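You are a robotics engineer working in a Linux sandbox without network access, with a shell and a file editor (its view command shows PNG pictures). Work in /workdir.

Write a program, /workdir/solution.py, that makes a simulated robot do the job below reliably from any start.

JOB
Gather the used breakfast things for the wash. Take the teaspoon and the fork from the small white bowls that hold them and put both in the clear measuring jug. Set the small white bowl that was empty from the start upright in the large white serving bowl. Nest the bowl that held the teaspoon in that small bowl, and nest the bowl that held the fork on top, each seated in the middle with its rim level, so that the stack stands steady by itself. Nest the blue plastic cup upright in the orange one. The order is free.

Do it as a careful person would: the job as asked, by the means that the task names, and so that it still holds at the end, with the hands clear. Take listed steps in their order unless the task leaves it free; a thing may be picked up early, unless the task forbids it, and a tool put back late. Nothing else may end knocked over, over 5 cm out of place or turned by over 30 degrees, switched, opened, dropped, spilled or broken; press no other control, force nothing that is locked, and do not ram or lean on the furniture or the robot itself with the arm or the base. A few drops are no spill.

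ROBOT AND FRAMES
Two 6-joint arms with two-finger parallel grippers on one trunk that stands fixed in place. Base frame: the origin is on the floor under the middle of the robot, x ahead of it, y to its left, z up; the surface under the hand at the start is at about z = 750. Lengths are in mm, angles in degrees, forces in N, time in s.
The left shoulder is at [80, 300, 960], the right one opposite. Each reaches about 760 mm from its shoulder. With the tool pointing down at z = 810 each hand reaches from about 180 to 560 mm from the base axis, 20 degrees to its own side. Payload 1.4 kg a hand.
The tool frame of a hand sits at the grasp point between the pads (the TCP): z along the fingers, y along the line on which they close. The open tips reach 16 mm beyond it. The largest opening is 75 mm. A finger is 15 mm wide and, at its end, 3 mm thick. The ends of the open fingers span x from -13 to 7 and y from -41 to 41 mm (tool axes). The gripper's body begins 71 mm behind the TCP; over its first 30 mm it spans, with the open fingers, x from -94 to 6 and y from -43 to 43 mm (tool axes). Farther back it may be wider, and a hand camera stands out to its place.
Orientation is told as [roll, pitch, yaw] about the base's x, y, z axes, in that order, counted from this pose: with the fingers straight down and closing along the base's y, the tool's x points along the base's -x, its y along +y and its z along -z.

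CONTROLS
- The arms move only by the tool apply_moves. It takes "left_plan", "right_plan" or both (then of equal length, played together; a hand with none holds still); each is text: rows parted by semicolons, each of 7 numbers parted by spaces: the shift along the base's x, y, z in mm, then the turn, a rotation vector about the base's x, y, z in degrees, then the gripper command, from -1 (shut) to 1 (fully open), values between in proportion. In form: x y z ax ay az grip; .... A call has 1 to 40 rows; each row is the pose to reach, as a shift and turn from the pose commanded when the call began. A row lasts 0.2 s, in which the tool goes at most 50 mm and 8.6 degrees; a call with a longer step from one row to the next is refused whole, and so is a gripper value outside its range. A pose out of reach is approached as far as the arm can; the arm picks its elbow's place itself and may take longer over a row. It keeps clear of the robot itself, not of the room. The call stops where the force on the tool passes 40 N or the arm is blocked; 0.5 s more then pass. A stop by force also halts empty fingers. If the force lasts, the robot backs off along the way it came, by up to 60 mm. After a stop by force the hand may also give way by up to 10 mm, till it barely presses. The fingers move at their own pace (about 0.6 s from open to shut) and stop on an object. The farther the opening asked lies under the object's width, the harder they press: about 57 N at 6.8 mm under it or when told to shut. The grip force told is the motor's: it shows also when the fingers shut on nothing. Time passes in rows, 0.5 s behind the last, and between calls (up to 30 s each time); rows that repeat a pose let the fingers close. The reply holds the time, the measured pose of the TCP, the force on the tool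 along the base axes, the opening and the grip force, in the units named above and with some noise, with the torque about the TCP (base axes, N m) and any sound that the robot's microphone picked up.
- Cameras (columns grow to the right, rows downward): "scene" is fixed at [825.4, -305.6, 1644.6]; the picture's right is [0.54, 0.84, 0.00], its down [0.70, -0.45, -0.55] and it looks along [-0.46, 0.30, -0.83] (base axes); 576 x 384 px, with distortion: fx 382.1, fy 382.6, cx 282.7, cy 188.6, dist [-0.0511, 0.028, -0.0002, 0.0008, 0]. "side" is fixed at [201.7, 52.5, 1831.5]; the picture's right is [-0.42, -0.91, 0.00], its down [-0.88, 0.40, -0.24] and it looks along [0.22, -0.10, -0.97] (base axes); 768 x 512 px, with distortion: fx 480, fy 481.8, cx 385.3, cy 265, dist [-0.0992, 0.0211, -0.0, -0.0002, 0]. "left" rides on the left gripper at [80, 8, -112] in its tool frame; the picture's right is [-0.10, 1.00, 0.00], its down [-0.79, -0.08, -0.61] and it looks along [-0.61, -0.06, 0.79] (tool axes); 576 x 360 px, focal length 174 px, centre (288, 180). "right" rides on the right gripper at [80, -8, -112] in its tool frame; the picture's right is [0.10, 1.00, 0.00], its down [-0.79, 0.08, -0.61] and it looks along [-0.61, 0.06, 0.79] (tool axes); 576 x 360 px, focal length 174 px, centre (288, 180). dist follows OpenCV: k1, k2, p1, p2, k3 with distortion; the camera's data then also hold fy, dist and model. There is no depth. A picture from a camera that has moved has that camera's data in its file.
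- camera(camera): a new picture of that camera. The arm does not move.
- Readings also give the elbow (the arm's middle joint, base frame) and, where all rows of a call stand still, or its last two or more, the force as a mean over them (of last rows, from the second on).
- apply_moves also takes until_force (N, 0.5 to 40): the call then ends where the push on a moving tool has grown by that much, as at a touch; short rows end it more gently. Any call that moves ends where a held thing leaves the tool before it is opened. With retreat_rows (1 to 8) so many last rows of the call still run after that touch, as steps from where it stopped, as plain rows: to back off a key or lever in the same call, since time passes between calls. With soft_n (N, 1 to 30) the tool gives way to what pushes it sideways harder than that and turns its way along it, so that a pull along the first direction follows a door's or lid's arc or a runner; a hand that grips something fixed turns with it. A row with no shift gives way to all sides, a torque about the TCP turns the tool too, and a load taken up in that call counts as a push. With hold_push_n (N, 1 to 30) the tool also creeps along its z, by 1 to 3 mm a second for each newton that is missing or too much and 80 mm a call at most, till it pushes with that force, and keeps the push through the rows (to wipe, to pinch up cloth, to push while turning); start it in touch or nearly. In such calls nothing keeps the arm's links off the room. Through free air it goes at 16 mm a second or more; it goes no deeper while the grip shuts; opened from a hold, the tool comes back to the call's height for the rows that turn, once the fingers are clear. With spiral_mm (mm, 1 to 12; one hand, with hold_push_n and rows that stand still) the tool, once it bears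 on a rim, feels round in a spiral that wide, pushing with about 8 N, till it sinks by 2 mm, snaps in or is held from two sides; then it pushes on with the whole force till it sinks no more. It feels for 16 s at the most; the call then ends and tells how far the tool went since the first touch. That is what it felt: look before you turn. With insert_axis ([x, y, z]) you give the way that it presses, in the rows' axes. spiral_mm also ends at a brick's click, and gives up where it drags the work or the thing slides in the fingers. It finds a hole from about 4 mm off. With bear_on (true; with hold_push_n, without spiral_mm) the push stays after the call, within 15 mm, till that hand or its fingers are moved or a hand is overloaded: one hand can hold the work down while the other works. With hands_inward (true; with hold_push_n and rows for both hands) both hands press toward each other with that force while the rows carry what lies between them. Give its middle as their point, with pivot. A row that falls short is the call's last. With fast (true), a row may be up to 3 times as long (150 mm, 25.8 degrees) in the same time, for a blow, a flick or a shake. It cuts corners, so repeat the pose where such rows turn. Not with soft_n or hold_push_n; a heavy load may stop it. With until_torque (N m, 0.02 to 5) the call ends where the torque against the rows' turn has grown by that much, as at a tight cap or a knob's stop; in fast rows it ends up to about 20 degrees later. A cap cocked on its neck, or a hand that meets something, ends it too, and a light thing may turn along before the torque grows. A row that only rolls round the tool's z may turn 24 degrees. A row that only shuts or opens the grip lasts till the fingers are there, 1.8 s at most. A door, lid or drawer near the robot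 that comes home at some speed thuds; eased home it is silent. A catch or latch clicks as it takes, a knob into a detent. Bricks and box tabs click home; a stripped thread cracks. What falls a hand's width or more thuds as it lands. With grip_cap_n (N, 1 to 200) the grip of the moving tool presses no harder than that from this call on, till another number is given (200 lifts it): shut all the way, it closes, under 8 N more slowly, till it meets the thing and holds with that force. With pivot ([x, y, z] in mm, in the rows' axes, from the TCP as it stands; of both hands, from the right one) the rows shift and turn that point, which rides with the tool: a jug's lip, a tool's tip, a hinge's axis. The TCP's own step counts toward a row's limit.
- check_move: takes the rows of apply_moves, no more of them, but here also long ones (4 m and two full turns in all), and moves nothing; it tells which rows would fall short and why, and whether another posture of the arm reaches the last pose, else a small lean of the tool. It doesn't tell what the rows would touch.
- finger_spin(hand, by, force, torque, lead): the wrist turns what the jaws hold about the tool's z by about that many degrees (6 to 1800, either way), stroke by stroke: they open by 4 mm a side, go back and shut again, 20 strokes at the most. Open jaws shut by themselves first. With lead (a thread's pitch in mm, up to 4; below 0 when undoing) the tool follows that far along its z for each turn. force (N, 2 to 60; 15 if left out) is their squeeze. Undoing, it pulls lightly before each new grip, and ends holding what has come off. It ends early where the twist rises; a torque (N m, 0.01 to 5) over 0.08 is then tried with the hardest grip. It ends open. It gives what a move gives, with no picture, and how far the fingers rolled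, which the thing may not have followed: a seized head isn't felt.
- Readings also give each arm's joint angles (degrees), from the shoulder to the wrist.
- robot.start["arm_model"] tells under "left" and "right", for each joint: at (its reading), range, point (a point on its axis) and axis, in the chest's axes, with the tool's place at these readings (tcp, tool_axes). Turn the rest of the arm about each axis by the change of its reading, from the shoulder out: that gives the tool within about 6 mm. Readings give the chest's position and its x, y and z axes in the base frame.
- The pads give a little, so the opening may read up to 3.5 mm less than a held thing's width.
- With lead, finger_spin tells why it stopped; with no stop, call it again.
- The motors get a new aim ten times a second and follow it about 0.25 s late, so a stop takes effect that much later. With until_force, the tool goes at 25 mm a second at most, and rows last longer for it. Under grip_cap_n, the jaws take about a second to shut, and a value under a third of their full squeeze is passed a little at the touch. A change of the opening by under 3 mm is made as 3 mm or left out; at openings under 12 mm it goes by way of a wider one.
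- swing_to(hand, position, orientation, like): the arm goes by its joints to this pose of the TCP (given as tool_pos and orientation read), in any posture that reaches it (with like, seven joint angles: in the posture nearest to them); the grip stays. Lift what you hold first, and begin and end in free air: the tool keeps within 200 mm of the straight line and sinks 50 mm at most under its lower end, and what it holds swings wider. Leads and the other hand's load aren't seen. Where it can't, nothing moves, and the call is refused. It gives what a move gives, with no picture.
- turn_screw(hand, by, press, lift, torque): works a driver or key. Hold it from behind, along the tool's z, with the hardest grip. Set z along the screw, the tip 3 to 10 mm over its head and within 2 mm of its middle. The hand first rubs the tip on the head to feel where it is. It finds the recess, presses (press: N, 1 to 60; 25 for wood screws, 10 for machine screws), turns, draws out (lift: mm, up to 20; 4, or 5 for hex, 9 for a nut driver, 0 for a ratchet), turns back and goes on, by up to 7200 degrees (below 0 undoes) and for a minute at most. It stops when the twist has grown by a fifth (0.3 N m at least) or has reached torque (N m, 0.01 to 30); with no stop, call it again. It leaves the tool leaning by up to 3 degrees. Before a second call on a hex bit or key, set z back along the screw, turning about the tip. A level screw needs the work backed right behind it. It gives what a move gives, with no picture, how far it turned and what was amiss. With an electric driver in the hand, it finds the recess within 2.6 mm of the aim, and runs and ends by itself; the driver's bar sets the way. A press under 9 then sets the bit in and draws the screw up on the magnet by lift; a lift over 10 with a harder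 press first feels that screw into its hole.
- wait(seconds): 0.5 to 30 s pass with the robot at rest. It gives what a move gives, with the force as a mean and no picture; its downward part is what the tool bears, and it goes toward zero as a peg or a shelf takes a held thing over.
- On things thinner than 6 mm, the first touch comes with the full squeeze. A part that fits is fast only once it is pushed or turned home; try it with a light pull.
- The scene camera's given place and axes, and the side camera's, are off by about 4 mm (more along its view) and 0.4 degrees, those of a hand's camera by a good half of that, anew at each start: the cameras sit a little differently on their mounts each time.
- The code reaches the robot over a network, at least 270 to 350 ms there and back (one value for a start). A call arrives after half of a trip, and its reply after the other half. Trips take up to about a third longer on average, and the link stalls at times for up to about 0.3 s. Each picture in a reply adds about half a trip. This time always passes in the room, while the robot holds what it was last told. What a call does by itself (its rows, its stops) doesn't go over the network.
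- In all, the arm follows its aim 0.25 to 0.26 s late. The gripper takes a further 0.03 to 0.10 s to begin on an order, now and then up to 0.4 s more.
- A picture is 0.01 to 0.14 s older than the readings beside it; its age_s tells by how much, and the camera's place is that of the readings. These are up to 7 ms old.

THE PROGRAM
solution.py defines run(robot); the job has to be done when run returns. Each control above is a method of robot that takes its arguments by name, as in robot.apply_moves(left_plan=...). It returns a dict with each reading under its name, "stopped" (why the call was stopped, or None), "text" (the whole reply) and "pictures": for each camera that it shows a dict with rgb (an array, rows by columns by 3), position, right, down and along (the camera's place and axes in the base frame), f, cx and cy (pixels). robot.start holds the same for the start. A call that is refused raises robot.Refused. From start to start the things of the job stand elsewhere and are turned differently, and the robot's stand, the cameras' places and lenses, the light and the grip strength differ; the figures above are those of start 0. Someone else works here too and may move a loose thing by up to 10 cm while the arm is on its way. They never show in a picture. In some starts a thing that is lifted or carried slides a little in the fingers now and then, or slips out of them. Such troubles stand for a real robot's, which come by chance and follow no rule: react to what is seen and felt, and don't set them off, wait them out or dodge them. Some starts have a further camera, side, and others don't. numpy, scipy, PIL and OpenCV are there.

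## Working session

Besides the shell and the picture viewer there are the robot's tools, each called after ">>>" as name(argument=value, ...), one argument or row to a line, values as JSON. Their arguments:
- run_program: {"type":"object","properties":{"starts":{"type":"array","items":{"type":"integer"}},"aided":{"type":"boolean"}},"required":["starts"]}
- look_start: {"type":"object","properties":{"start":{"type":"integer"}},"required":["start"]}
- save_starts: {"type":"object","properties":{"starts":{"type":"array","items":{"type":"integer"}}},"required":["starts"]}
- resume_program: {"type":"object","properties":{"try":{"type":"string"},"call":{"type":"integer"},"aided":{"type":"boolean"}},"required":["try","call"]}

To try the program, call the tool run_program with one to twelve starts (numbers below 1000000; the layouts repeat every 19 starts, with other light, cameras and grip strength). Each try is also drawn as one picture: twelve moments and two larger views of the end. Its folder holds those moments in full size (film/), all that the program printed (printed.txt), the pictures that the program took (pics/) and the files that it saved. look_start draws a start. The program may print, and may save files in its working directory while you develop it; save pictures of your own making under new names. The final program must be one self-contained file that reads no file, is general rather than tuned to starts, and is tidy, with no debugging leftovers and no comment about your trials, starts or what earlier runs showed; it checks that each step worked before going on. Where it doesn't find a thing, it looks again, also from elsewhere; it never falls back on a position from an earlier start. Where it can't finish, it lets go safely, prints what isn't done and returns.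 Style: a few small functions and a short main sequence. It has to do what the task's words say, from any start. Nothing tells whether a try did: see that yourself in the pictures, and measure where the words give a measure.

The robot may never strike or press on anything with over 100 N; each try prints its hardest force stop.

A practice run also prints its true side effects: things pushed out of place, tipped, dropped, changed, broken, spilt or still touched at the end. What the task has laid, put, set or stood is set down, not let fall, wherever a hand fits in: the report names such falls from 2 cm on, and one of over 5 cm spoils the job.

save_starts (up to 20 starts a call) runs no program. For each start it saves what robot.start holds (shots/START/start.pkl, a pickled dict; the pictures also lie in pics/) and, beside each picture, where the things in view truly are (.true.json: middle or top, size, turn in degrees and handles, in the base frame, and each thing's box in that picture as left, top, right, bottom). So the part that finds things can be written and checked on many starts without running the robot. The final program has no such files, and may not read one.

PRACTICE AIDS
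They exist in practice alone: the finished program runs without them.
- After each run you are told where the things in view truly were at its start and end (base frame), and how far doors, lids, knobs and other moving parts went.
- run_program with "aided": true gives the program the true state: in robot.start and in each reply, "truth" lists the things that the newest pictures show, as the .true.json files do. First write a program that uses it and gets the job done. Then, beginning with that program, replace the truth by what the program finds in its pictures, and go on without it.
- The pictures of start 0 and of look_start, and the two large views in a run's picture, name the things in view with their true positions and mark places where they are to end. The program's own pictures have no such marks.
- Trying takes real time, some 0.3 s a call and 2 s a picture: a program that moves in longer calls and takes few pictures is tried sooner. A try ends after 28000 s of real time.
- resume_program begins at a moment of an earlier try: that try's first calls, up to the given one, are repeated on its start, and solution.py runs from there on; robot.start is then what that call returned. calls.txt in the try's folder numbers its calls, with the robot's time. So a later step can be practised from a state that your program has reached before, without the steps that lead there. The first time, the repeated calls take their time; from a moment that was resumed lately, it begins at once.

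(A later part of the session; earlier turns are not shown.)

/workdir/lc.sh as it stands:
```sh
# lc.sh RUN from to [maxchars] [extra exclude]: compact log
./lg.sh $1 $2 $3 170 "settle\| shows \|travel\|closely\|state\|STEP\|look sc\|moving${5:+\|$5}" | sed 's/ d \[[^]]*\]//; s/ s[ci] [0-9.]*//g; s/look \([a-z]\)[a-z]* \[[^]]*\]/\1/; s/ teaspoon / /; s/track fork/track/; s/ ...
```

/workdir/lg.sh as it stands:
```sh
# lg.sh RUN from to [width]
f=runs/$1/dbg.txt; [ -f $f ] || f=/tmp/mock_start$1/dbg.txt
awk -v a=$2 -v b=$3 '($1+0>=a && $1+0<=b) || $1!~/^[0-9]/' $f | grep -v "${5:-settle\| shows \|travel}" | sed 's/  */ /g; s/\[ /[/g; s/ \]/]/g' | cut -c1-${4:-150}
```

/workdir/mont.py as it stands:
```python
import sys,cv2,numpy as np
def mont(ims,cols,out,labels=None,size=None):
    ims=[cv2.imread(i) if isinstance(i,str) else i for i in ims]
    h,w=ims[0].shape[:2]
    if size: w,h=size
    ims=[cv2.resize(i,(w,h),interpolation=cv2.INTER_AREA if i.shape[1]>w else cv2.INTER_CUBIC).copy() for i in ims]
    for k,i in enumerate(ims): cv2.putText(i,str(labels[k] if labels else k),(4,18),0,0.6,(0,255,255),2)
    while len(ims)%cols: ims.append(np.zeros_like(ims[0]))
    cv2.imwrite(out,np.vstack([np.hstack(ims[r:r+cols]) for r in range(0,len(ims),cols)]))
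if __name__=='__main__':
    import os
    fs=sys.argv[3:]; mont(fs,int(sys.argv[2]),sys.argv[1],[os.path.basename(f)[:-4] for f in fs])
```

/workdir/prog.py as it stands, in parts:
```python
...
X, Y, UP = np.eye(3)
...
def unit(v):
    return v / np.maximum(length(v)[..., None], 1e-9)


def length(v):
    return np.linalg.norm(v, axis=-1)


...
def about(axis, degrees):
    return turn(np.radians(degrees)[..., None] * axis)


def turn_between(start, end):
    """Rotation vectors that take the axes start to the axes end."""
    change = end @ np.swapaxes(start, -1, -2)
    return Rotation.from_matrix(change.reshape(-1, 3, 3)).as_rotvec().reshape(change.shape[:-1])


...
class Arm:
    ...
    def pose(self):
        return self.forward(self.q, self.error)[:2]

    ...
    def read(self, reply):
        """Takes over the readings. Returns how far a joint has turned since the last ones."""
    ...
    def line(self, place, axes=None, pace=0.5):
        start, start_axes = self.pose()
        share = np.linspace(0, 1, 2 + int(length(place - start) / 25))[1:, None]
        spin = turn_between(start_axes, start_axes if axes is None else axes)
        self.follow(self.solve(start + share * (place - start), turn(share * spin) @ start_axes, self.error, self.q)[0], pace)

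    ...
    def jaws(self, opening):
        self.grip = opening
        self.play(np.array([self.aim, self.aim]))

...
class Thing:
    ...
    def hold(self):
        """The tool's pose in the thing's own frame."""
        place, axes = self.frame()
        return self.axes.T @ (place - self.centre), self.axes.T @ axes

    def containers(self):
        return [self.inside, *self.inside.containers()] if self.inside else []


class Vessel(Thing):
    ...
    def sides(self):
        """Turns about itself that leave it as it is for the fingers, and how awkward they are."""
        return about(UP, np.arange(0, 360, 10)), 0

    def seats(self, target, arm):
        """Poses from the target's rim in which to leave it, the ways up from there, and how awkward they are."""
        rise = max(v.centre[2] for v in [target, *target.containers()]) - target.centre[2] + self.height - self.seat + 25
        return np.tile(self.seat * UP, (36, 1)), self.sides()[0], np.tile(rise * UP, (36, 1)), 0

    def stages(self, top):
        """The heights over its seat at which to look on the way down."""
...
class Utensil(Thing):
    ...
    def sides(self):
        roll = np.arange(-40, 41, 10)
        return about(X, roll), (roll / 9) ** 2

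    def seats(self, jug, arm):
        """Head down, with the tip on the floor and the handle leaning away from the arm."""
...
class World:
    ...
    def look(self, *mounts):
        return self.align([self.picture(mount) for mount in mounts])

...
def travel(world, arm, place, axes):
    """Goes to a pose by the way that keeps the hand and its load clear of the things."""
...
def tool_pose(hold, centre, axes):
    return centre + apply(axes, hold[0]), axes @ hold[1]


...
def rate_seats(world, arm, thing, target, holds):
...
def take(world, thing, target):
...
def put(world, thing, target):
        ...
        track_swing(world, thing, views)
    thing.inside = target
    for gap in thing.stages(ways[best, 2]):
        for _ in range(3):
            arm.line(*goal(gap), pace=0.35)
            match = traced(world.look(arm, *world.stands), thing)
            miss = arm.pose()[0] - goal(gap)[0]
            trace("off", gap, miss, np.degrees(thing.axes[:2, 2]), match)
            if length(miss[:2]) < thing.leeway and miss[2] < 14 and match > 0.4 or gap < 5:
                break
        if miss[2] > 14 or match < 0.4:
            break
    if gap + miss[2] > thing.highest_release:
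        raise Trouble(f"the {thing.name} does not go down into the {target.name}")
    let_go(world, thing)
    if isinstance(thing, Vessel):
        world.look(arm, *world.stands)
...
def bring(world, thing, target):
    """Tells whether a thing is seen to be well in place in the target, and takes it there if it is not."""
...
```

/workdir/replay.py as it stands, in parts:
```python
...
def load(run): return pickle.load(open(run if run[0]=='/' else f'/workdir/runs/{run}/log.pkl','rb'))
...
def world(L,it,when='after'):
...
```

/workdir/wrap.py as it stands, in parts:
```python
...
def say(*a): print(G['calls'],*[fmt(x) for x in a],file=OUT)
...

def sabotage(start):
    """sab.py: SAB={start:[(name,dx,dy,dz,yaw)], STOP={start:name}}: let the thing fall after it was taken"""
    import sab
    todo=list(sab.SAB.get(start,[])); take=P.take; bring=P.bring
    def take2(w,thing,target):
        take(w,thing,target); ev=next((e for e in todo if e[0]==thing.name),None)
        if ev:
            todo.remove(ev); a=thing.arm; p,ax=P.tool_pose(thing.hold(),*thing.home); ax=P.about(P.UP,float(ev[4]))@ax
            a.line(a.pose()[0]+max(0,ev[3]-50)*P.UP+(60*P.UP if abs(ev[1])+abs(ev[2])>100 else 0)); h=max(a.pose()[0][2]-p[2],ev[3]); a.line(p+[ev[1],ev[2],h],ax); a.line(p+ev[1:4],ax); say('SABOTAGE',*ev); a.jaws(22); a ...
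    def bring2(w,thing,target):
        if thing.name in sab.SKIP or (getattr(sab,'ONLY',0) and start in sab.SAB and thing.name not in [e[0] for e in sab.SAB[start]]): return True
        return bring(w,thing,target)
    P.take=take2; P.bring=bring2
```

```bash
cd /workdir && cat > an55.py <<'EOF'
import glob,re,sys,numpy as np
first=[];again=[]
for f in sorted(sum([glob.glob(f'runs/{r}_start*/dbg.txt') for r in sys.argv[1:]],[])):
    step=None; last=None
    for l in open(f):
        p=l.split()
        if len(p)>2 and p[1]=='STEP': step=' '.join(p[2:]); last=None
        m=re.match(r'\d+ off (\S+) \[([^]]*)\]',l)
        if m:
            g=float(m[1]); v=np.array(m[2].split(),float)
            if last is not None and last[0]==g: again.append((step,g,last[1],v,f.split('/')[1]))
            else: first.append((step,g,v))
            last=g,v
np.set_printoptions(precision=1,suppress=True,linewidth=200)
print(len(first),len(again))
for a in again: print(a[4],a[0][:8],a[1],a[2],'->',a[3])
EOF
python3 an55.py 029 030
```

```text
364 35
029_start57 empty bo 76.0 [-4.2  2.3 -3.9] -> [ 3.3 -1.6  0.4]
029_start57 empty bo 76.0 [ 3.3 -1.6  0.4] -> [-2.7 -0.1  0.2]
029_start58 empty bo 103.0 [-4.5 -1.3 -6.1] -> [ 1.  -0.7 -0.4]
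029_start59 empty bo 103.0 [-3.2 -2.4  0.7] -> [-0.6  2.9  0.7]
029_start60 empty bo 103.0 [-4.9 -1.9 -5.1] -> [-0.8  1.3  0.5]
029_start60 fork's b 54.0 [-4.5 -1.9 -3. ] -> [2.9 2.1 5.2]
029_start60 fork's b 54.0 [2.9 2.1 5.2] -> [-4.9 -2.  -5.1]
029_start61 empty bo 103.0 [-5.  -3.9 -1.9] -> [3.  0.7 6.3]
029_start62 teaspoon 54.0 [-4.2 -1.6  6.3] -> [ 1.7  1.8 -1.5]
029_start63 empty bo 103.0 [-5.  -1.9  0. ] -> [ 1.3  1.1 -0.6]
029_start63 fork's b 54.0 [ 3.2 -1.9  3.5] -> [-3.  -0.1 -3.7]
030_start64 empty bo 103.0 [-4.5 -2.1 -0.4] -> [-1.1  0.8  1.7]
030_start64 teaspoon 27.0 [3.  1.9 8.5] -> [ 1.3 -1.3 -1.9]
030_start64 fork's b 54.0 [-4.6 -1.3  0. ] -> [-1.9  1.5  0.1]
030_start64 fork's b 27.0 [ 3.9 -1.5  0.1] -> [-0.1  1.2 -0.8]
030_start65 fork's b 54.0 [-5.  -0.7 -1.6] -> [ 3.  -0.   0.4]
030_start66 blue cup 68.0 [-1.4 -3.3 -5.2] -> [-1.8  1.1 -0.5]
030_start67 empty bo 103.0 [-4.4 -0.2 -3.7] -> [4.1 0.7 0.3]
030_start67 empty bo 103.0 [4.1 0.7 0.3] -> [-4.1 -1.4 -1. ]
030_start67 fork's b 54.0 [-3.8 -2.1 -5.5] -> [-1.1 -1.7  4.1]
030_start68 empty bo 103.0 [-1.5  3.4 -2.6] -> [-0.9 -2.4  1.6]
030_start68 empty bo 76.0 [3.5 1.6 2.1] -> [-7.2 -1.7 -8.6]
030_start68 empty bo 76.0 [-7.2 -1.7 -8.6] -> [2.4 1.9 7.5]
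030_start68 blue cup 68.0 [-3.5 -1.3 -5.3] -> [4.1 0.9 6.9]
030_start68 blue cup 68.0 [4.1 0.9 6.9] -> [-1.9  1.3 -6.5]
030_start68 blue cup 41.0 [2.2 3.  7.9] -> [3.2 1.5 5.4]
030_start68 blue cup 41.0 [3.2 1.5 5.4] -> [1.5 2.  5.8]
030_start68 blue cup 12.0 [ -3.8  -2.4 -12.1] -> [-8.1 -5.7 -8.6]
030_start68 blue cup 12.0 [-8.1 -5.7 -8.6] -> [-2.1  1.  -2.9]
030_start69 teaspoon 54.0 [-3.9 -2.5  3.1] -> [-0.9  0.4 -5.3]
030_start69 fork's b 54.0 [-3.5  0.8 -8.9] -> [-1.9  1.2 14.9]
030_start69 fork's b 54.0 [-1.9  1.2 14.9] -> [ 0.7 -0.9 -7.2]
030_start69 fork's b 27.0 [-3.4  0.8 -5.4] -> [ 5.9  0.7 15. ]
030_start69 fork's b 27.0 [ 5.9  0.7 15. ] -> [-2.9 -0.3 -7.1]
030_start70 empty bo 103.0 [-3.3 -1.8 -1.2] -> [ 0.2  2.3 -0.2]
```

```bash
cd /workdir && python3 - <<'EOF'
s=open('prog.py').read()
old='''        """Poses from the target's rim in which to leave it, the ways up from there, and how awkward they are."""
        rise = max(v.centre[2] for v in [target, *target.containers()]) - target.centre[2] + self.height - self.seat + 25
        return np.tile(self.seat * UP, (36, 1)), self.sides()[0], np.tile(rise * UP, (36, 1)), 0
'''
new='''        """Poses from the target's rim in which to leave it, the ways up from there, and how awkward they are."""
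        rise = max(v.centre[2] for v in [target, *target.containers()]) - target.centre[2] + self.height - self.seat + 25
        spring_on_landing = 2 * unit((target.centre - arm.pivots[0]) * [1, 1, 0]) * (self.colour == "white")
        return np.tile(self.seat * UP - spring_on_landing, (36, 1)), self.sides()[0], np.tile(rise * UP, (36, 1)), 0
'''
assert old in s; s=s.replace(old,new)
old="length(miss[:2]) < thing.leeway and"
assert old in s; s=s.replace(old,"length(miss[:2]) < thing.leeway + gap / 25 and")
open('prog.py','w').write(s)

w=open('wrap.py').read()
old=w[w.index('def sabotage(start):'):]
new='''def sabotage(start):
    """sab.py: SAB={start:[(name,dx,dy,dz,yaw[,tilt[,'t']])]}: let the thing fall after it was taken ('t': offsets from its seat)"""
    import sab
    todo=list(sab.SAB.get(start,[])); take=P.take; bring=P.bring
    def take2(w,thing,target):
        take(w,thing,target); ev=next((e for e in todo if e[0]==thing.name),None)
        if ev and len(ev)>6:
            todo.remove(ev); a=thing.arm; off,sa,ways,_=thing.seats(target,a)
            b=(P.rate_seats(w,a,thing,target,thing.hold())-2*P.length(P.turn_between(thing.axes,sa))).argmax()
            p,ax=P.tool_pose(thing.hold(),target.centre+off[b],P.about(P.Y,float(ev[5]))@sa[b])
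            P.travel(w,a,p+ways[b]+[ev[1],ev[2],0],ax); w.look(*w.stands,*w.arms); thing.inside=target
            a.line(p+ev[1:4],ax); say('SABOTAGE',*ev); a.jaws(15); a.line(a.pose()[0]+40*P.UP); a.jaws(0)
        elif ev:
            todo.remove(ev); a=thing.arm; p,ax=P.tool_pose(thing.hold(),*thing.home); ax=P.about(P.UP,float(ev[4]))@ax
            if len(ev)>5: ax=ax@P.about(P.X,float(ev[5]))
            a.line(a.pose()[0]+max(0,ev[3]-50)*P.UP+(60*P.UP if abs(ev[1])+abs(ev[2])>100 else 0)); h=max(a.pose()[0][2]-p[2],ev[3]); a.line(p+[ev[1],ev[2],h],ax); a.line(p+ev[1:4],ax); say('SABOTAGE',*ev); a.jaws(22); a.line(a.pose()[0]+30*P.UP); a.jaws(0)
    def bring2(w,thing,target):
        if thing.name in sab.SKIP or (start in getattr(sab,'ONLY',{}) and thing.name not in sab.ONLY[start]):
            if isinstance(thing,P.Utensil): thing.inside=None
            return True
        return bring(w,thing,target)
    P.take=take2; P.bring=bring2
'''
open('wrap.py','w').write(w.replace(old,new))
EOF
cat > sab.py <<'EOF'
SKIP=[]
SAB={71:[('blue cup',-10,0,30,0,50)],
72:[('blue cup',0,0,40,0,-45)],
73:[('empty bowl',25,15,70,0,0,'t'),("teaspoon's bowl",18,-10,25,0,0,'t')],
74:[("teaspoon's bowl",-25,10,55,0,10,'t'),("fork's bowl",12,12,60,0,-10,'t')],
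75:[('teaspoon',0,0,70,20)],
76:[('teaspoon',0,210,70,0)]}
ONLY={71:['blue cup'],72:['blue cup'],75:['teaspoon'],76:['teaspoon']}
EOF
```

```text
(no output)
```

>>> run_program(
  starts=[71,72,73,74,75,76],
  aided=true,
)

```text
start 71: the program ran to its end; ended at 187 s after 103 calls; force stops 0; side effects: plastic beaker tipped; picture: runs/031_start71/film.png
truly, at the start (base frame, mm): teaspoon middle [430.0, -21.0, 814.0], turned -90.0 degrees; measuring jug middle [605.0, -87.0, 822.0], turned -88.0 degrees; fork middle [450.0, -230.0, 828.0], turned -90.0 degrees; cereal bowl middle [430.0, 190.0, 784.0], turned -90.0 degrees; serving bowl middle [650.0, 200.0, 800.0], turned -90.0 degrees; cereal bowl middle [430.0, -20.0, 784.0], turned -90.0 degrees; cereal bowl top [430.0, 190.0, 758.0], turned -90.0 degrees; cereal bowl middle [450.0, -230.0, 784.0], turned -90.0 degrees; bowl top [430.0, -20.0, 758.0], turned -90.0 degrees; plastic cup middle [622.0, -251.0, 800.0], turned 93.0 degrees; plastic beaker top [719.0, -242.0, 754.0], turned -180.0 degrees; plastic cup middle [719.0, -242.0, 800.0], turned -180.0 degrees; tumbler middle [660.0, -525.0, 796.0], turned -90.0 degrees; tumbler middle [672.0, -618.0, 796.0], turned -90.0 degrees
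truly, at the end (base frame, mm): teaspoon middle [430.0, -21.0, 814.0], turned -90.0 degrees; measuring jug middle [605.0, -87.0, 822.0], turned -88.0 degrees; fork middle [450.0, -230.0, 828.0], turned -90.0 degrees; cereal bowl middle [430.0, 190.0, 784.0], turned -90.0 degrees; serving bowl middle [650.0, 200.0, 800.0], turned -90.0 degrees; cereal bowl middle [430.0, -20.0, 784.0], turned -90.0 degrees; cereal bowl top [430.0, 190.0, 758.0], turned -90.0 degrees; cereal bowl middle [450.0, -230.0, 784.0], turned -90.0 degrees; bowl top [430.0, -20.0, 758.0], turned -90.0 degrees; plastic cup middle [644.0, -270.0, 783.0], turned 50.0 degrees; plastic beaker top [719.0, -242.0, 754.0], turned -180.0 degrees
Not done: the blue cup into the orange cup.
calls 103 BAD 0 stops 1 | 59  blue cup is not in the fingers 71  blue cup is out of reach 76  blue cup is out of reach 79  blue cup is out of reach 82  blue cup is out of reach 85  blue cup is out of reach 88  blue cup is out of reach 91  blue cup is out of reach 94  blue cup is out of

start 72: the program ran to its end; ended at 274 s after 152 calls; force stops 0; side effects: none; picture: runs/031_start72/film.png
truly, at the start (base frame, mm): teaspoon middle [430.0, 79.0, 814.0], turned -90.0 degrees; measuring jug middle [581.0, 54.0, 822.0], turned 91.0 degrees; fork middle [450.0, -130.0, 828.0], turned -90.0 degrees; cereal bowl middle [430.0, 290.0, 784.0], turned -90.0 degrees; serving bowl middle [650.0, 300.0, 800.0], turned -90.0 degrees; cereal bowl middle [430.0, 80.0, 784.0], turned -90.0 degrees; cereal bowl top [430.0, 290.0, 758.0], turned -90.0 degrees; cereal bowl middle [450.0, -130.0, 784.0], turned -90.0 degrees; bowl top [430.0, 80.0, 758.0], turned -90.0 degrees; plastic cup middle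 [655.0, -310.0, 800.0], turned 22.0 degrees; plastic beaker top [656.0, -207.0, 754.0], turned 94.0 degrees; plastic cup middle [656.0, -207.0, 800.0], turned 94.0 degrees; tumbler middle [660.0, -425.0, 796.0], turned -90.0 degrees; tumbler middle [672.0, -518.0, 796.0], turned -90.0 degrees; microfibre cloth middle [765.0, 114.0, 768.0], its own corners [[656.0, 146.0, 755.0], [765.0, 110.0, 753.0], [813.0, 73.0, 753.0], [767.0, 110.0, 791.0]], 31% lying open
truly, at the end (base frame, mm): teaspoon middle [430.0, 79.0, 814.0], turned -90.0 degrees; measuring jug middle [581.0, 54.0, 822.0], turned 91.0 degrees; fork middle [450.0, -130.0, 828.0], turned -90.0 degrees; cereal bowl middle [430.0, 290.0, 784.0], turned -90.0 degrees; serving bowl middle [650.0, 300.0, 800.0], turned -90.0 degrees; cereal bowl middle [430.0, 80.0, 784.0], turned -90.0 degrees; cereal bowl top [430.0, 290.0, 758.0], turned -90.0 degrees; cereal bowl middle [450.0, -130.0, 784.0], turned -90.0 degrees; bowl top [430.0, 80.0, 758.0], turned -90.0 degrees; plastic cup middle [658.0, -199.0, 844.0], turned 111.0 degrees; plastic beaker top [658.0, -199.0, 754.0], turned 89.0 degrees
calls 152 BAD 1 stops 0 | 77  blue cup is not in the fingers

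start 73: the program ran to its end; ended at 833 s after 475 calls; force stops 0; side effects: none; picture: runs/031_start73/film.png
truly, at the start (base frame, mm): teaspoon middle [430.0, 79.0, 814.0], turned -90.0 degrees; measuring jug middle [610.0, 5.0, 822.0], turned -90.0 degrees; fork middle [450.0, -130.0, 828.0], turned -90.0 degrees; cereal bowl middle [430.0, 290.0, 784.0], turned -90.0 degrees; serving bowl middle [650.0, 300.0, 800.0], turned -90.0 degrees; cereal bowl middle [430.0, 80.0, 784.0], turned -90.0 degrees; cereal bowl top [430.0, 290.0, 758.0], turned -90.0 degrees; cereal bowl middle [450.0, -130.0, 784.0], turned -90.0 degrees; bowl top [430.0, 80.0, 758.0], turned -90.0 degrees; plastic cup middle [702.0, -280.0, 800.0], turned -138.0 degrees; plastic beaker top [690.0, -132.0, 754.0], turned -89.0 degrees; tumbler middle [660.0, -425.0, 796.0], turned -90.0 degrees; plastic cup middle [690.0, -132.0, 800.0], turned -89.0 degrees; tumbler middle [672.0, -518.0, 796.0], turned -90.0 degrees; microfibre cloth middle [765.0, 114.0, 768.0], its own corners [[656.0, 146.0, 755.0], [765.0, 110.0, 753.0], [813.0, 73.0, 753.0], [767.0, 110.0, 791.0]], 31% lying open
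truly, at the end (base frame, mm): teaspoon middle [608.0, 10.0, 806.0], turned 148.0 degrees; measuring jug middle [610.0, 5.0, 822.0], turned -90.0 degrees; fork middle [623.0, 23.0, 836.0], turned -147.0 degrees; cereal bowl middle [650.0, 300.0, 792.0], turned -79.0 degrees; serving bowl middle [650.0, 300.0, 800.0], turned -90.0 degrees; cereal bowl middle [648.0, 303.0, 817.0], turned 12.0 degrees; cereal bowl top [650.0, 300.0, 766.0], turned -79.0 degrees; cereal bowl middle [650.0, 304.0, 841.0], turned -66.0 degrees; bowl top [648.0, 303.0, 791.0], turned 12.0 degrees; plastic cup middle [695.0, -132.0, 844.0], turned -143.0 degrees; plastic beaker top [696.0, -132.0, 754.0], turned -89.0 degrees
calls 475 BAD 0 stops 0 | 208  empty bowl is not in the fingers 327  teaspoon's bowl is not in the fingers

start 74: the program ran to its end; ended at 1022 s after 618 calls; force stops 0; side effects: none; picture: runs/031_start74/film.png
truly, at the start (base frame, mm): teaspoon middle [430.0, -21.0, 814.0], turned -90.0 degrees; measuring jug middle [644.0, -113.0, 822.0], turned -10.0 degrees; fork middle [450.0, -230.0, 828.0], turned -90.0 degrees; cereal bowl middle [430.0, 190.0, 784.0], turned -90.0 degrees; serving bowl middle [650.0, 200.0, 800.0], turned -90.0 degrees; cereal bowl middle [430.0, -20.0, 784.0], turned -90.0 degrees; cereal bowl top [430.0, 190.0, 758.0], turned -90.0 degrees; cereal bowl middle [450.0, -230.0, 784.0], turned -90.0 degrees; bowl top [430.0, -20.0, 758.0], turned -90.0 degrees; plastic cup middle [620.0, -382.0, 800.0], turned 42.0 degrees; plastic beaker top [713.0, -256.0, 754.0], turned 170.0 degrees; plastic cup middle [713.0, -256.0, 800.0], turned 170.0 degrees; tumbler middle [660.0, -525.0, 796.0], turned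 -90.0 degrees; tumbler middle [672.0, -618.0, 796.0], turned -90.0 degrees
truly, at the end (base frame, mm): teaspoon middle [640.0, -114.0, 812.0], turned 152.0 degrees; measuring jug middle [644.0, -113.0, 822.0], turned -10.0 degrees; fork middle [658.0, -100.0, 844.0], turned -152.0 degrees; cereal bowl middle [647.0, 204.0, 792.0], turned -8.0 degrees; serving bowl middle [650.0, 200.0, 800.0], turned -90.0 degrees; cereal bowl middle [645.0, 207.0, 817.0], turned -61.0 degrees; cereal bowl top [647.0, 204.0, 766.0], turned -8.0 degrees; cereal bowl middle [648.0, 207.0, 841.0], turned -62.0 degrees; bowl top [645.0, 207.0, 791.0], turned -61.0 degrees; plastic cup middle [726.0, -259.0, 844.0], turned 122.0 degrees; plastic beaker top [726.0, -259.0, 754.0], turned 167.0 degrees
calls 618 BAD 1 stops 0 | 264  teaspoon's bowl is not in the fingers 391  fork's bowl is not in the fingers 520  blue cup does not go down into the orange c 532  orange cup is out of reach 537  orange cup is out of reach 540  orange cup is out of reach 543  orange cup is out of reach 5

start 75: the program ran to its end; ended at 352 s after 173 calls; force stops 0; side effects: none; picture: runs/031_start75/film.png
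truly, at the start (base frame, mm): teaspoon middle [430.0, 79.0, 814.0], turned -90.0 degrees; measuring jug middle [610.0, 5.0, 822.0], turned -90.0 degrees; fork middle [450.0, -130.0, 828.0], turned -90.0 degrees; cereal bowl middle [430.0, 290.0, 784.0], turned -90.0 degrees; serving bowl middle [650.0, 300.0, 800.0], turned -90.0 degrees; cereal bowl middle [430.0, 80.0, 784.0], turned -90.0 degrees; cereal bowl top [430.0, 290.0, 758.0], turned -90.0 degrees; cereal bowl middle [450.0, -130.0, 784.0], turned -90.0 degrees; bowl top [430.0, 80.0, 758.0], turned -90.0 degrees; plastic cup middle [609.0, -140.0, 800.0], turned -81.0 degrees; plastic beaker top [671.0, -248.0, 754.0], turned -106.0 degrees; plastic cup middle [671.0, -248.0, 800.0], turned -106.0 degrees; tumbler middle [660.0, -425.0, 796.0], turned -90.0 degrees; tumbler middle [672.0, -518.0, 796.0], turned -90.0 degrees; microfibre cloth middle [765.0, 114.0, 768.0], its own corners [[656.0, 146.0, 755.0], [765.0, 110.0, 753.0], [813.0, 73.0, 753.0], [767.0, 110.0, 791.0]], 31% lying open
truly, at the end (base frame, mm): teaspoon middle [610.0, 22.0, 805.0], turned 158.0 degrees; measuring jug middle [608.0, 8.0, 822.0], turned -85.0 degrees; fork middle [450.0, -130.0, 828.0], turned -90.0 degrees; cereal bowl middle [430.0, 290.0, 784.0], turned -90.0 degrees; serving bowl middle [650.0, 300.0, 800.0], turned -90.0 degrees; cereal bowl middle [436.0, 95.0, 784.0], turned -103.0 degrees; cereal bowl top [430.0, 290.0, 758.0], turned -90.0 degrees; cereal bowl middle [450.0, -130.0, 784.0], turned -90.0 degrees; bowl top [436.0, 95.0, 758.0], turned -103.0 degrees; plastic cup middle [609.0, -140.0, 800.0], turned -81.0 degrees; plastic beaker top [671.0, -248.0, 754.0], turned -106.0 degrees
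calls 173 BAD 0 stops 0 | 79  teaspoon is not in the fingers

start 76: the program ran to its end; ended at 625 s after 276 calls; force stops 0; side effects: none; picture: runs/031_start76/film.png
truly, at the start (base frame, mm): teaspoon middle [330.0, 29.0, 814.0], turned -90.0 degrees; measuring jug middle [510.0, -45.0, 822.0], turned -90.0 degrees; fork middle [350.0, -180.0, 828.0], turned -90.0 degrees; cereal bowl middle [330.0, 240.0, 784.0], turned -90.0 degrees; serving bowl middle [550.0, 250.0, 800.0], turned -90.0 degrees; cereal bowl middle [330.0, 30.0, 784.0], turned -90.0 degrees; cereal bowl top [330.0, 240.0, 758.0], turned -90.0 degrees; cereal bowl middle [350.0, -180.0, 784.0], turned -90.0 degrees; bowl top [330.0, 30.0, 758.0], turned -90.0 degrees; plastic cup middle [485.0, -213.0, 800.0], turned -89.0 degrees; plastic beaker top [586.0, -235.0, 754.0], turned 167.0 degrees; plastic cup middle [586.0, -235.0, 800.0], turned 167.0 degrees; tumbler middle [560.0, -475.0, 796.0], turned -90.0 degrees; tumbler middle [572.0, -568.0, 796.0], turned -90.0 degrees; microfibre cloth middle [665.0, 64.0, 768.0], its own corners [[556.0, 96.0, 755.0], [665.0, 60.0, 753.0], [713.0, 23.0, 753.0], [667.0, 60.0, 791.0]], 31% lying open; hanging loop middle [704.0, -4.0, 753.0]
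truly, at the end (base frame, mm): teaspoon middle [511.0, -36.0, 806.0], turned 162.0 degrees; measuring jug middle [510.0, -45.0, 822.0], turned -90.0 degrees; fork middle [350.0, -180.0, 828.0], turned -90.0 degrees; cereal bowl middle [266.0, 361.0, 784.0], turned -82.0 degrees; serving bowl middle [550.0, 250.0, 800.0], turned -90.0 degrees; cereal bowl middle [330.0, 30.0, 784.0], turned -90.0 degrees; cereal bowl top [266.0, 361.0, 758.0], turned -82.0 degrees; cereal bowl middle [350.0, -180.0, 784.0], turned -90.0 degrees; bowl top [330.0, 30.0, 758.0], turned -90.0 degrees; plastic cup middle [485.0, -213.0, 800.0], turned -89.0 degrees; plastic beaker top [586.0, -235.0, 754.0], turned 167.0 degrees; tumbler middle [560.0, -475.0, 796.0], turned -90.0 degrees; plastic cup middle [586.0, -235.0, 800.0], turned 167.0 degrees
calls 276 BAD 2 stops 0 | 72  teaspoon is not in the fingers 107  hand does not get to the teaspoon 119  teaspoon is not where it was 131  teaspoon is not where it was 151  hand does not get to the teaspoon 172  hand does not get to the teaspoon 195  hand does not get to the teaspoon
```

```bash
cd /workdir && ./lg.sh 031_start74 470 620 170 "settle\| shows \|closely\|look sc\|state\|moving" | sed 's/\([0-9][0-9][0-9]\)\.[0-9]*/\1/g; s/ s[ci] [0-9.]*//g' | cut -c1-150
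```

```text
471 T cerea[648,207,841] y-62 t0 z807
472 look le [602 277 954] d [0.6 -0.7 0.3] o 15.3 0.77
472 end [0.4 0.4 25.4] [0.2 -0.2]
472 travel [0. 0. 0.] 72.0 0.00
477 STEP blue cup
480 grip right -29.4 [35.8 0.7 -4.1] -2.8
480 travel [0. 0. 0.] 73.3 0.00
483 look ri [650 -339 915] d [0.2 1. -4.4] o 36.5 0.79
485 to 45 [-3.8 -1.4 -3.5]
486 look ri [642 -344 886] d [0.6 0.2 -0.1] o 36.5 0.85
488 to 18 [0.1 -0.9 1.8]
489 look ri [643 -345 865] d [-0.3 0.4 0.1] o 36.5 0.83
491 to 0 [-1.3 1. -1.1]
492 look ri [641 -345 844] d [-0.6 -0.4 0.3] o 36.5 0.75
492 at [-2.2 0.5 -0.8]
496 T plast[617,-383,842] y40 t1 z792
497 look ri [639 -346 885] d [0.4 -0.7 -1.6] o 6.1 0.83 h0.79 h0.90
497 lifted 0.85 [-0.2 1.4 -2.2] 0.59
499 seat 12 12.6
499 travel [-50. 0. 40.] 27.6 0.00
502 T plast[708,-252,924] y111 t1 z874
507 T plast[716,-254,914] y110 t1 z863
508 look ri [697 -218 957] d [0. -0.3 -0.1] o 5.9 0.74 h0.94 h0.97
508 off 68.0 [2.1 1.1 2.2] [-0.8 -0.2] 0.96
511 T plast[716,-254,876] y114 t4 z823 plast[715,-255,801] y170 t3 z749
512 look ri [694 -220 920] d [-0.4 0.4 -0.1] o 5.5 0.71 h0.71 h0.68
512 off 41.0 [-0.1 -0.6 -8.1] [0.2 -0.8] 0.70
515 T plast[714,-257,856] y114 t3 z804 plast[715,-256,800] y169 t0 z750
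516 look ri [693 -220 900] d [0.5 -1.5 0.6] o 5.2 0.73 h0.87 h0.71
516 off 12 [-1.6 -1.1 1.1] [-0.5 -0.4] 0.79
519 T plast[720,-257,855] y113 t4 z802 plast[722,-256,800] y166 t1 z750
520 look ri [698 -219 898] d [0.1 -0.1 0.3] o 5.2 0.68 h0.92 h0.72
520 off -2 [3. -0.3 12.8] [-2.2 -0.2] 0.82
520 TROUBLE the blue cup does not go down into the orange cup
524 travel [0. 0. 0.] 41.2 0.00
527 T plast[288,-389,1002] y109 t15 z943
529 found orange cup 0.25 [726 -252 850] [0. 0. 1.] [715 -248 849]
529 travel [0. 0. 0.] 68.8 0.00
532 T plast[723,-256,800] y165 t0 z750
532 look le [550 -104 962] d [3.8 1.2 -3.9] o 20.4 0.69 h0.50
532 found orange cup 0.25 [726 -248 850] [0. 0. 1.] [724 -248 850]
532 seat 12 -360
532 TROUBLE the orange cup is out of reach
532 travel [0. 0. 0.] 63.0 0.00
535 T plast[287,-389,1001] y109 t14 z943
537 seat 11 -352
537 TROUBLE the orange cup is out of reach
540 seat 11 -350
540 TROUBLE the orange cup is out of reach
543 seat 11 -351
543 TROUBLE the orange cup is out of reach
546 seat 11 -351
546 TROUBLE the orange cup is out of reach
546 travel [0. 0. 40.] 30.5 0.00
559 STEP blue cup
559 travel [0. 0. 0.] 84.3 0.00
562 T plast[619,-378,800] y48 t0 z750
564 grip right -30.1 [35.8 0.7 -4.1] -2.8
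564 travel [0. 0. 0.] 58.7 0.00
567 look ri [652 -339 918] d [1.3 0.3 -1.8] o 35.7 0.85
569 to 45 [-2.5 0.6 -3.1]
570 look ri [646 -343 886] d [-0.2 0.9 -0.1] o 35.7 0.87
572 to 18 [0.2 1.4 -2.3]
573 look ri [646 -344 860] d [-0.7 1.2 0.2] o 35.7 0.82
575 to 0 [0.5 0. 2.5]
576 look ri [646 -347 848] d [-0.3 0.2 1.] o 35.7 0.73
576 at [-0. 0.4 3.5]
580 T plast[620,-381,841] y53 t2 z790
581 T plast[620,-381,842] y53 t2 z790
581 look ri [646 -347 887] d [0.1 1.4 -1.5] o 4.8 0.83 h0.93 h0.93
581 lifted 0.94 [-0.6 0.9 1.3] 1.70
583 seat 11 9.4
583 travel [-50. 0. 40.] 28.6 0.00
586 T plast[724,-259,930] y123 t2 z879
591 T plast[719,-257,900] y123 t2 z848
592 look ri [707 -218 947] d [-0.2 -0.7 -0.5] o 4.8 0.76 h0.78 h0.83
592 off 68.0 [-2.3 -0.2 -11.] [2.2 -0.3] 0.81
595 T plast[726,-259,893] y123 t1 z842 plast[724,-256,800] y166 t0 z750
596 look ri [711 -217 939] d [-0.7 -0.4 -0.1] o 4.8 0.65 h0.71 h0.66
596 off 41.0 [0.3 1.8 7.5] [-1.3 0.2] 0.69
599 T plast[723,-258,856] y124 t0 z806 plast[723,-257,800] y166 t0 z750
600 look ri [710 -219 903] d [0.4 -0.4 1.4] o 4.8 0.72 h0.70 h0.85
600 off 12 [-0.5 -1.3 0.1] [0.1 -0.1] 0.79
603 T plast[725,-259,844] y123 t0 z794 plast[725,-259,800] y168 t0 z750
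604 look ri [711 -218 891] d [-0.3 -1. 0.1] o 4.8 0.77 h0.70 h0.75
604 off -2 [0.2 -0.2 1.8] [-0.4 0.2] 0.74
612 T plast[726,-259,844] y122 t0 z794 plast[726,-259,800] y167 t0 z750
613 look ri [710 -217 979] d [0.7 -0.6 -0.6] o 14.7 0.80
613 end [0.8 0.5 43.5] [0.8 0.2]
613 travel [0. 0. 0.] 78.4 0.00
618 cpu 272 MB 519
```

```bash
cd /workdir && cat held.py | head -40; cat replay.py | head -60
```

```text
import sys,glob,replay as R,prog as P,numpy as np
def state(L,it):
    w=P.World(R.Fake(L)); S=it['after']; T=w.vessels+w.cutlery
    for a,(q,o,seen) in zip(w.arms,S['arms']): a.q,a.opening=q,o
    for t,(laid,arm,inside,seat,lost) in zip(T,S['things']): t.laid,t.arm,t.lost=laid,None if arm is None else w.arms[arm],lost
    w.adopt(S['state'].copy(),[]); return w
NAME={'small bowl':'cereal bowl','blue cup':'plastic cup'}
for d in (__name__=="__main__")*sorted(sum([glob.glob(f'runs/{r}*') for r in sys.argv[1:]],[])):
    L=R.load(d[5:]); out={}
    for it in L['items']:
        if all(t[1] is None for t in it['after']['things']): continue
        w=state(L,it); tr=[t for v in it['views'] for t in v['truth']]
        t=next(t for t in w.vessels+w.cutlery if t.arm)
        sv=[x for x in tr if x['name']=='serving bowl']; off=np.array(sv[0]['centre'])-w.serving.centre+[0,0,49.5] if sv else 0
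        c=t.centre+t.axes@(t.middle if t in w.cutlery else -t.height/2*P.UP)+off
        cand=[x for x in tr if x['name']==NAME.get(t.name,t.name)]
        if not cand: continue
        x=min(cand,key=lambda x:P.length(x['centre']-c)); e=np.array(x['centre'])-c
        out.setdefault((w.vessels+w.cutlery).index(t),[]).append((P.length(e),x['tilt']-(np.degrees(np.arccos(abs(t.axes[2,2])))),t.arm.opening,t.name,t.arm.name))
    print(d[5:],' | '.join(f"{v[0][3][:4]} {v[0][4][0]} e{np.median([x[0] for x in v]):.0f}/{max(x[0] for x in v):.0f} t{max((x[1] for x in v),key=abs):.0f} o{min(x[2] for x in v):.0f}" for v in out.values()))
# offline helpers on logged runs (020 on)
import pickle,cv2,numpy as np,prog as P
from mont import mont
np.set_printoptions(precision=1,suppress=True,linewidth=220,legacy='1.25')
def load(run): return pickle.load(open(run if run[0]=='/' else f'/workdir/runs/{run}/log.pkl','rb'))
class Fake:
    def __init__(s,L):
        s.start=dict(L['start']); s.start['pictures']={k:v for k,v in s.start['pictures'].items() if L['side'] or k!='side'}; s.pics={}
    def camera(s,camera): return {'pictures':s.pics}
def world(L,it,when='after'):
    w=P.World(Fake(L)); S=it[when]; T=w.vessels+w.cutlery; w.cov=S['cov'].astype(float)
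    for a,(q,o,seen) in zip(w.arms,S['arms']): a.q,a.opening,a.seen_at=q,o,seen
    for t,(laid,arm,inside,seat,lost) in zip(T,S['things']):
        t.laid,t.arm,t.inside,t.lost=laid,None if arm is None else w.arms[arm],None if inside is None else T[inside],lost
        if t.arm: t.arm.load=t
        if seat is not None: t.seat=seat
    w.adopt(S['state'].copy(),[]); views=[]
    for v in it['views']:
        w.robot.pics={v['cam']:dict(v['pic'],rgb=cv2.imdecode(v['pic']['rgb'],1))}
        views.append(w.picture(next(m for m in w.stands+w.arms if m.name==v['cam'])))
    return w,views
def draw(w,v,k=2,mask=False):
    im=np.uint8(np.clip(v.rgb[...,::-1],0,255))
    if mask: im[v.clear<.5]//=2
    im=cv2.resize(im,None,fx=k,fy=k,interpolation=cv2.INTER_CUBIC)
    for t in w.vessels+w.cutlery:
        if t.lost: continue
        pts=t.surface() if t in w.cutlery else np.vstack([t.surface(24)[:24],P.outline(v,t,24)[0]])
        for p in (v.project(pts)+.5)*k-.5:
            if abs(p).max()<4000: cv2.circle(im,tuple(np.int32(p.round())),2,(255,0,255) if t in w.vessels else (0,0,255) if t.name=='fork' else (0,255,0),-1)
    return im
if __name__=='__main__':
    # replay.py RUN out cols call[:cam] ...
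    import sys
    L=load(sys.argv[1]); ims=[]; lab=[]
    for c in sys.argv[4:]:
        n,_,cam=c.partition(':'); it=min(L['items'],key=lambda it:abs(it['call']-int(n))); w,views=world(L,it)
        for v in views:
            if v.mount.name.startswith(cam) and (cam or v is views[0]): ims.append(draw(w,v)); lab.append(f"{it['call']} {v.mount.name}")
    cols=int(sys.argv[3]); W=min(1000,1500//cols); mont(ims,cols,sys.argv[2],lab,(W,W*360//576))
```

```bash
cd /workdir && python3 replay.py 031_start74 viz/a.png 3 508 512 516 520 527:ri 532:le && python3 - <<'EOF'
import replay as R, prog as P, numpy as np
L=R.load('031_start74')
for it in L['items']:
    if 495<it['call']<560:
        w,v=R.world(L,it); b=w.blue
        h=b.hold()
        print(it['call'],b.centre,np.degrees(np.arccos(b.axes[2,2])),'hold r',np.hypot(*h[0][:2]).round(1),h[0][2].round(1),'tool z/y/x up',np.degrees(np.arcsin(h[1][2])), 'orange',w.orange.centre, w.arms[1].opening)
EOF
```

```text
497 [ 618.2 -374.7  892. ] 0.5878292690748648 hold r 35.7 -6.3 tool z/y/x up [-54.5  -5.3 -35. ] orange [ 713.3 -248.4  849.5] 6.1
504 [ 708.2 -245.   974.4] 0.6290658485993561 hold r 34.8 -6.3 tool z/y/x up [-54.1  -5.2 -35.4] orange [ 713.5 -248.7  849.5] 6.1
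508 [ 715.3 -248.   963.8] 0.8389967364116238 hold r 34.4 -6.5 tool z/y/x up [-53.7  -5.1 -35.8] orange [ 713.6 -248.8  849.5] 5.9
512 [ 714.1 -249.   925.9] 0.8476301256908844 hold r 34.8 -5.8 tool z/y/x up [-52.7  -5.3 -36.7] orange [ 714.4 -248.3  849.5] 5.5
516 [ 713.1 -249.3  906.6] 0.6111290115181078 hold r 35.0 -5.9 tool z/y/x up [-51.7  -5.4 -37.8] orange [ 714.8 -248.1  849.5] 5.2
520 [ 717.6 -248.8  905. ] 2.179784293737613 hold r 35.1 -5.8 tool z/y/x up [-51.2  -5.3 -38.3] orange [ 715.  -248.3  849.5] 5.2
529 [ 300.2 -379.  1051.8] 15.516476637543885 hold r 36.3 -3.4 tool z/y/x up [-44.1  -4.8 -45.5] orange [ 715.3 -248.   849.5] 4.6
532 [ 300.5 -379.3 1051.9] 15.552928213695996 hold r 36.3 -3.4 tool z/y/x up [-44.1  -4.8 -45.5] orange [ 724.8 -248.   850. ] 4.6
537 [ 301.1 -379.3 1052.2] 16.134024841233966 hold r 36.4 -3.7 tool z/y/x up [-44.6  -5.2 -44.9] orange [ 724.  -249.3  850. ] 4.6
540 [ 301.2 -379.1 1052. ] 16.288031351343438 hold r 36.3 -3.6 tool z/y/x up [-44.8  -5.2 -44.8] orange [ 723.9 -249.4  850. ] 4.6
543 [ 301.1 -379.1 1052. ] 16.182441073044984 hold r 36.2 -3.4 tool z/y/x up [-44.7  -5.1 -44.8] orange [ 723.9 -249.5  850. ] 4.6
546 [ 301.2 -379.2 1052. ] 16.090489879075637 hold r 36.5 -3.5 tool z/y/x up [-44.7  -5.2 -44.9] orange [ 723.9 -249.5  850. ] 4.6
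```

View /workdir/viz/a.png

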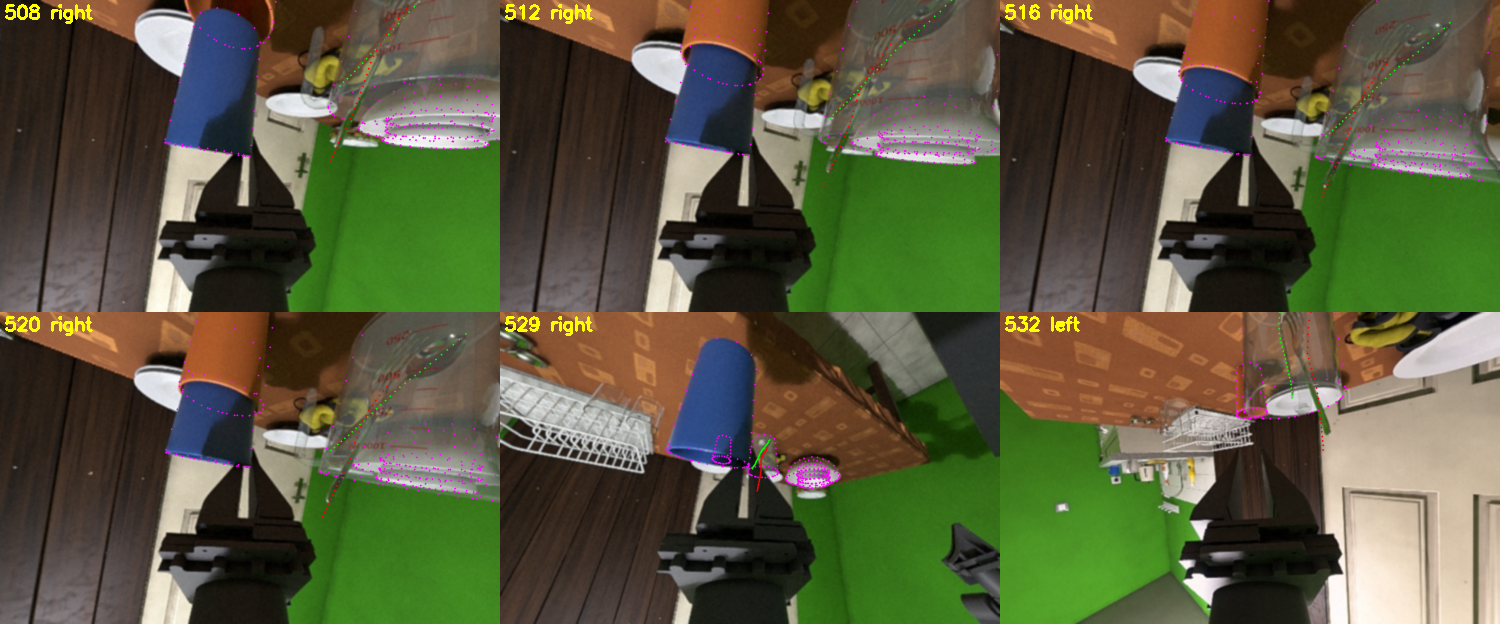

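```bash
cd /workdir && ./lg.sh 031_start76 45 280 170 "settle\| shows \|closely\|look \|state\|moving\|travel\|STEP" | sed 's/\([0-9][0-9][0-9]\)\.[0-9]*/\1/g; s/ s[ci] [0-9.]*//g; s/teaspoon //' | cut -c1-130
```

```text
48 track 0.63 0.63 [329 70.1 807] [-0.5 0.5 2.3] 1.71
50 to 45 [5.2 0.3 3.9]
51 track 0.63 0.64 [330 69.6 806] [0.9 -0.4 -1.1] 2.3
53 to 18 [-1. 4. 2.6]
54 track 0.64 0.65 [330 69.5 807] [-0.5 -0.2 1.3] 1.74
56 to 0 [-1. -0.4 0.9]
57 track 0.66 0.69 [330 69.9 807] [-0.1 0.4 -0.7] 1.94
57 at [-0.8 -1.3 1.8]
68 SABOTAGE 0 210 70 0
72 TROUBLE the is not in the fingers
79 T teasp[323,188,778] y-93 t23 z743 cerea[305,322,784] y-91 t0 z750
81 found empty bowl 0.67 [306 320 817] [0. 0. 1.] [330 237 817]
84 found empty bowl 0.68 [306 320 817] [0. 0. 1.] [304 318 817]
84 overview 0.73 [337 221 803]
90 faces 0.77 [324 228 777] 0.75 [326 227 784]
96 faces 0.76 [323 227 778] 0.74 [326 225 785]
96 track 0.48 0.46 [324 225 775] [0.6 -2.3 -3.1] -18.7
96 grip left -4.9 [6.6 0. 6.6] 16.0
99 track 0.52 0.53 [321 226 778] [-3.2 1. 2.9] -20.0
101 to 45 [-1.1 -1.9 3.1]
102 track 0.50 0.51 [320 225 775] [-0.5 -0.8 -2.7] -15.2
104 to 18 [1.1 -1.2 0.5]
105 track 0.49 0.48 [320 226 774] [-0.6 0.6 -1.6] -14.1
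107 to 0 [13.5 -14.3 10.7]
107 TROUBLE the hand does not get to the teaspoon
114 T teasp[325,186,757] y-97 t18 z746 cerea[304,323,784] y-91 t0 z750
116 grip left -10.2 [16.6 0. 8.3] 16.0
119 track 0.41 0.43 [329 219 804] [9.4 -6.5 30.5] -31.9
119 TROUBLE the is not where it was
128 grip left 22.7 [-1.4 0. 5.2] 16.0
131 track 0.52 0.53 [330 224 751] [1.1 4.4 -53.4] -3.2
131 TROUBLE the is not where it was
140 grip left -108 [18. 0. 8.5] 0.00
143 track 0.58 0.58 [329 225 749] [-0.8 1.4 -1.8] -1.65
145 to 45 [-2.1 0.5 1.6]
146 track 0.51 0.50 [331 225 750] [1.6 -0.3 1.6] -2.7
148 to 18 [-1. 0.9 -0.4]
149 track 0.52 0.55 [329 225 752] [-1.5 0.2 1.6] -3.0
151 to 0 [8.9 -6.9 8.7]
151 TROUBLE the hand does not get to the teaspoon
160 grip left -85.4 [18. 0. 8.5] 0.00
163 track 0.51 0.52 [328 225 748] [-1.6 -0.5 -4.1] 0.09
165 to 45 [0.1 -0.6 0.3]
166 track 0.50 0.50 [328 225 752] [0.7 0.6 3.8] -4.1
168 to 18 [0.5 -0.4 1.4]
169 track 0.51 0.53 [328 225 753] [0.1 -0. 1.2] -2.3
172 to 0 [7.3 -12.7 6.3]
172 TROUBLE the hand does not get to the teaspoon
179 T cerea[301,332,784] y-92 t0 z750
181 grip left -78.3 [18. 0. 8.5] 0.00
184 track 0.51 0.51 [329 224 750] [0.7 -1.6 -2.9] -3.4
186 to 45 [0.9 -0.3 -1.5]
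187 track 0.52 0.53 [330 224 750] [0.8 0.3 -0.1] -3.0
189 to 18 [2.7 -0.9 0.2]
190 track 0.52 0.53 [330 224 750] [0.3 -0.1 0.3] -4.0
192 to 0 [4.1 -5.7 7.6]
193 T cerea[301,330,786] y-92 t4 z747
193 track 0.49 0.47 [330 225 749] [-0.6 1.2 -1.3] -3.3
195 to 0 [6.7 -13. 5.5]
195 TROUBLE the hand does not get to the teaspoon
202 T cerea[300,334,784] y-91 t0 z750
204 grip left -58.9 [16.6 0. 8.3] 16.0
207 track 0.49 0.49 [329 227 747] [-0.4 1.7 -1.6] -1.22
209 to 45 [0. 0.3 0.4]
210 track 0.50 0.51 [330 226 749] [0.5 -0.2 2.] -2.9
212 to 18 [5.3 -7.8 9.]
213 T cerea[301,329,788] y-92 t7 z743
213 track 0.49 0.50 [330 227 749] [-0.1 0.7 -0.5] -2.2
215 to 0 [5. -2.3 1.2]
216 T cerea[292,337,797] y-93 t32 z716
218 to 0 [2.9 -2.8 2.3]
219 T cerea[291,338,797] y-93 t31 z718
221 to 0 [2.3 -1.7 1.7]
221 at [2.3 -1.7 1.7]
226 seat 456 -6.9
229 T teasp[526,-38,978] y158 t98 z915 cerea[266,361,784] y-82 t0 z750
231 swing 0.18 5.6
234 T teasp[518,-42,964] y158 t98 z901
235 off 135 [-4.6 0.9 -5.5] [-39.5 29.1] 1.00
238 T teasp[520,-43,930] y159 t98 z866
239 off 90.6 [-0.3 -0.9 5.4] [-40.3 29.3] 1.00
242 T teasp[518,-39,877] y158 t98 z813
243 off 45.3 [-0.1 0.4 -2.7] [-40. 29.3] 1.00
246 T teasp[516,-38,854] y159 t99 z790
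247 T teasp[516,-38,853] y159 t99 z790
247 off 19.6 [-0.6 0.4 -0.8] [-40. 29.] 1.00
250 T teasp[516,-39,836] y160 t99 z772
251 off 0.00 [1. -1.6 1.] [-40.1 29.4] 1.00
261 T teasp[511,-36,806] y162 t50 z746
263 found empty bowl 0.67 [266 360 817] [0. 0. 1.] [298 332 817]
266 found empty bowl 0.66 [266 360 817] [0. 0. 1.] [265 358 817]
274 in jug 0.34 [542 -47.2 830]
276 cpu 223 MB 446
```

```bash
cd /workdir && python3 replay.py 031_start76 viz/a.png 3 79:sc 96 105 131 149 193
```

```text
(no output)
```

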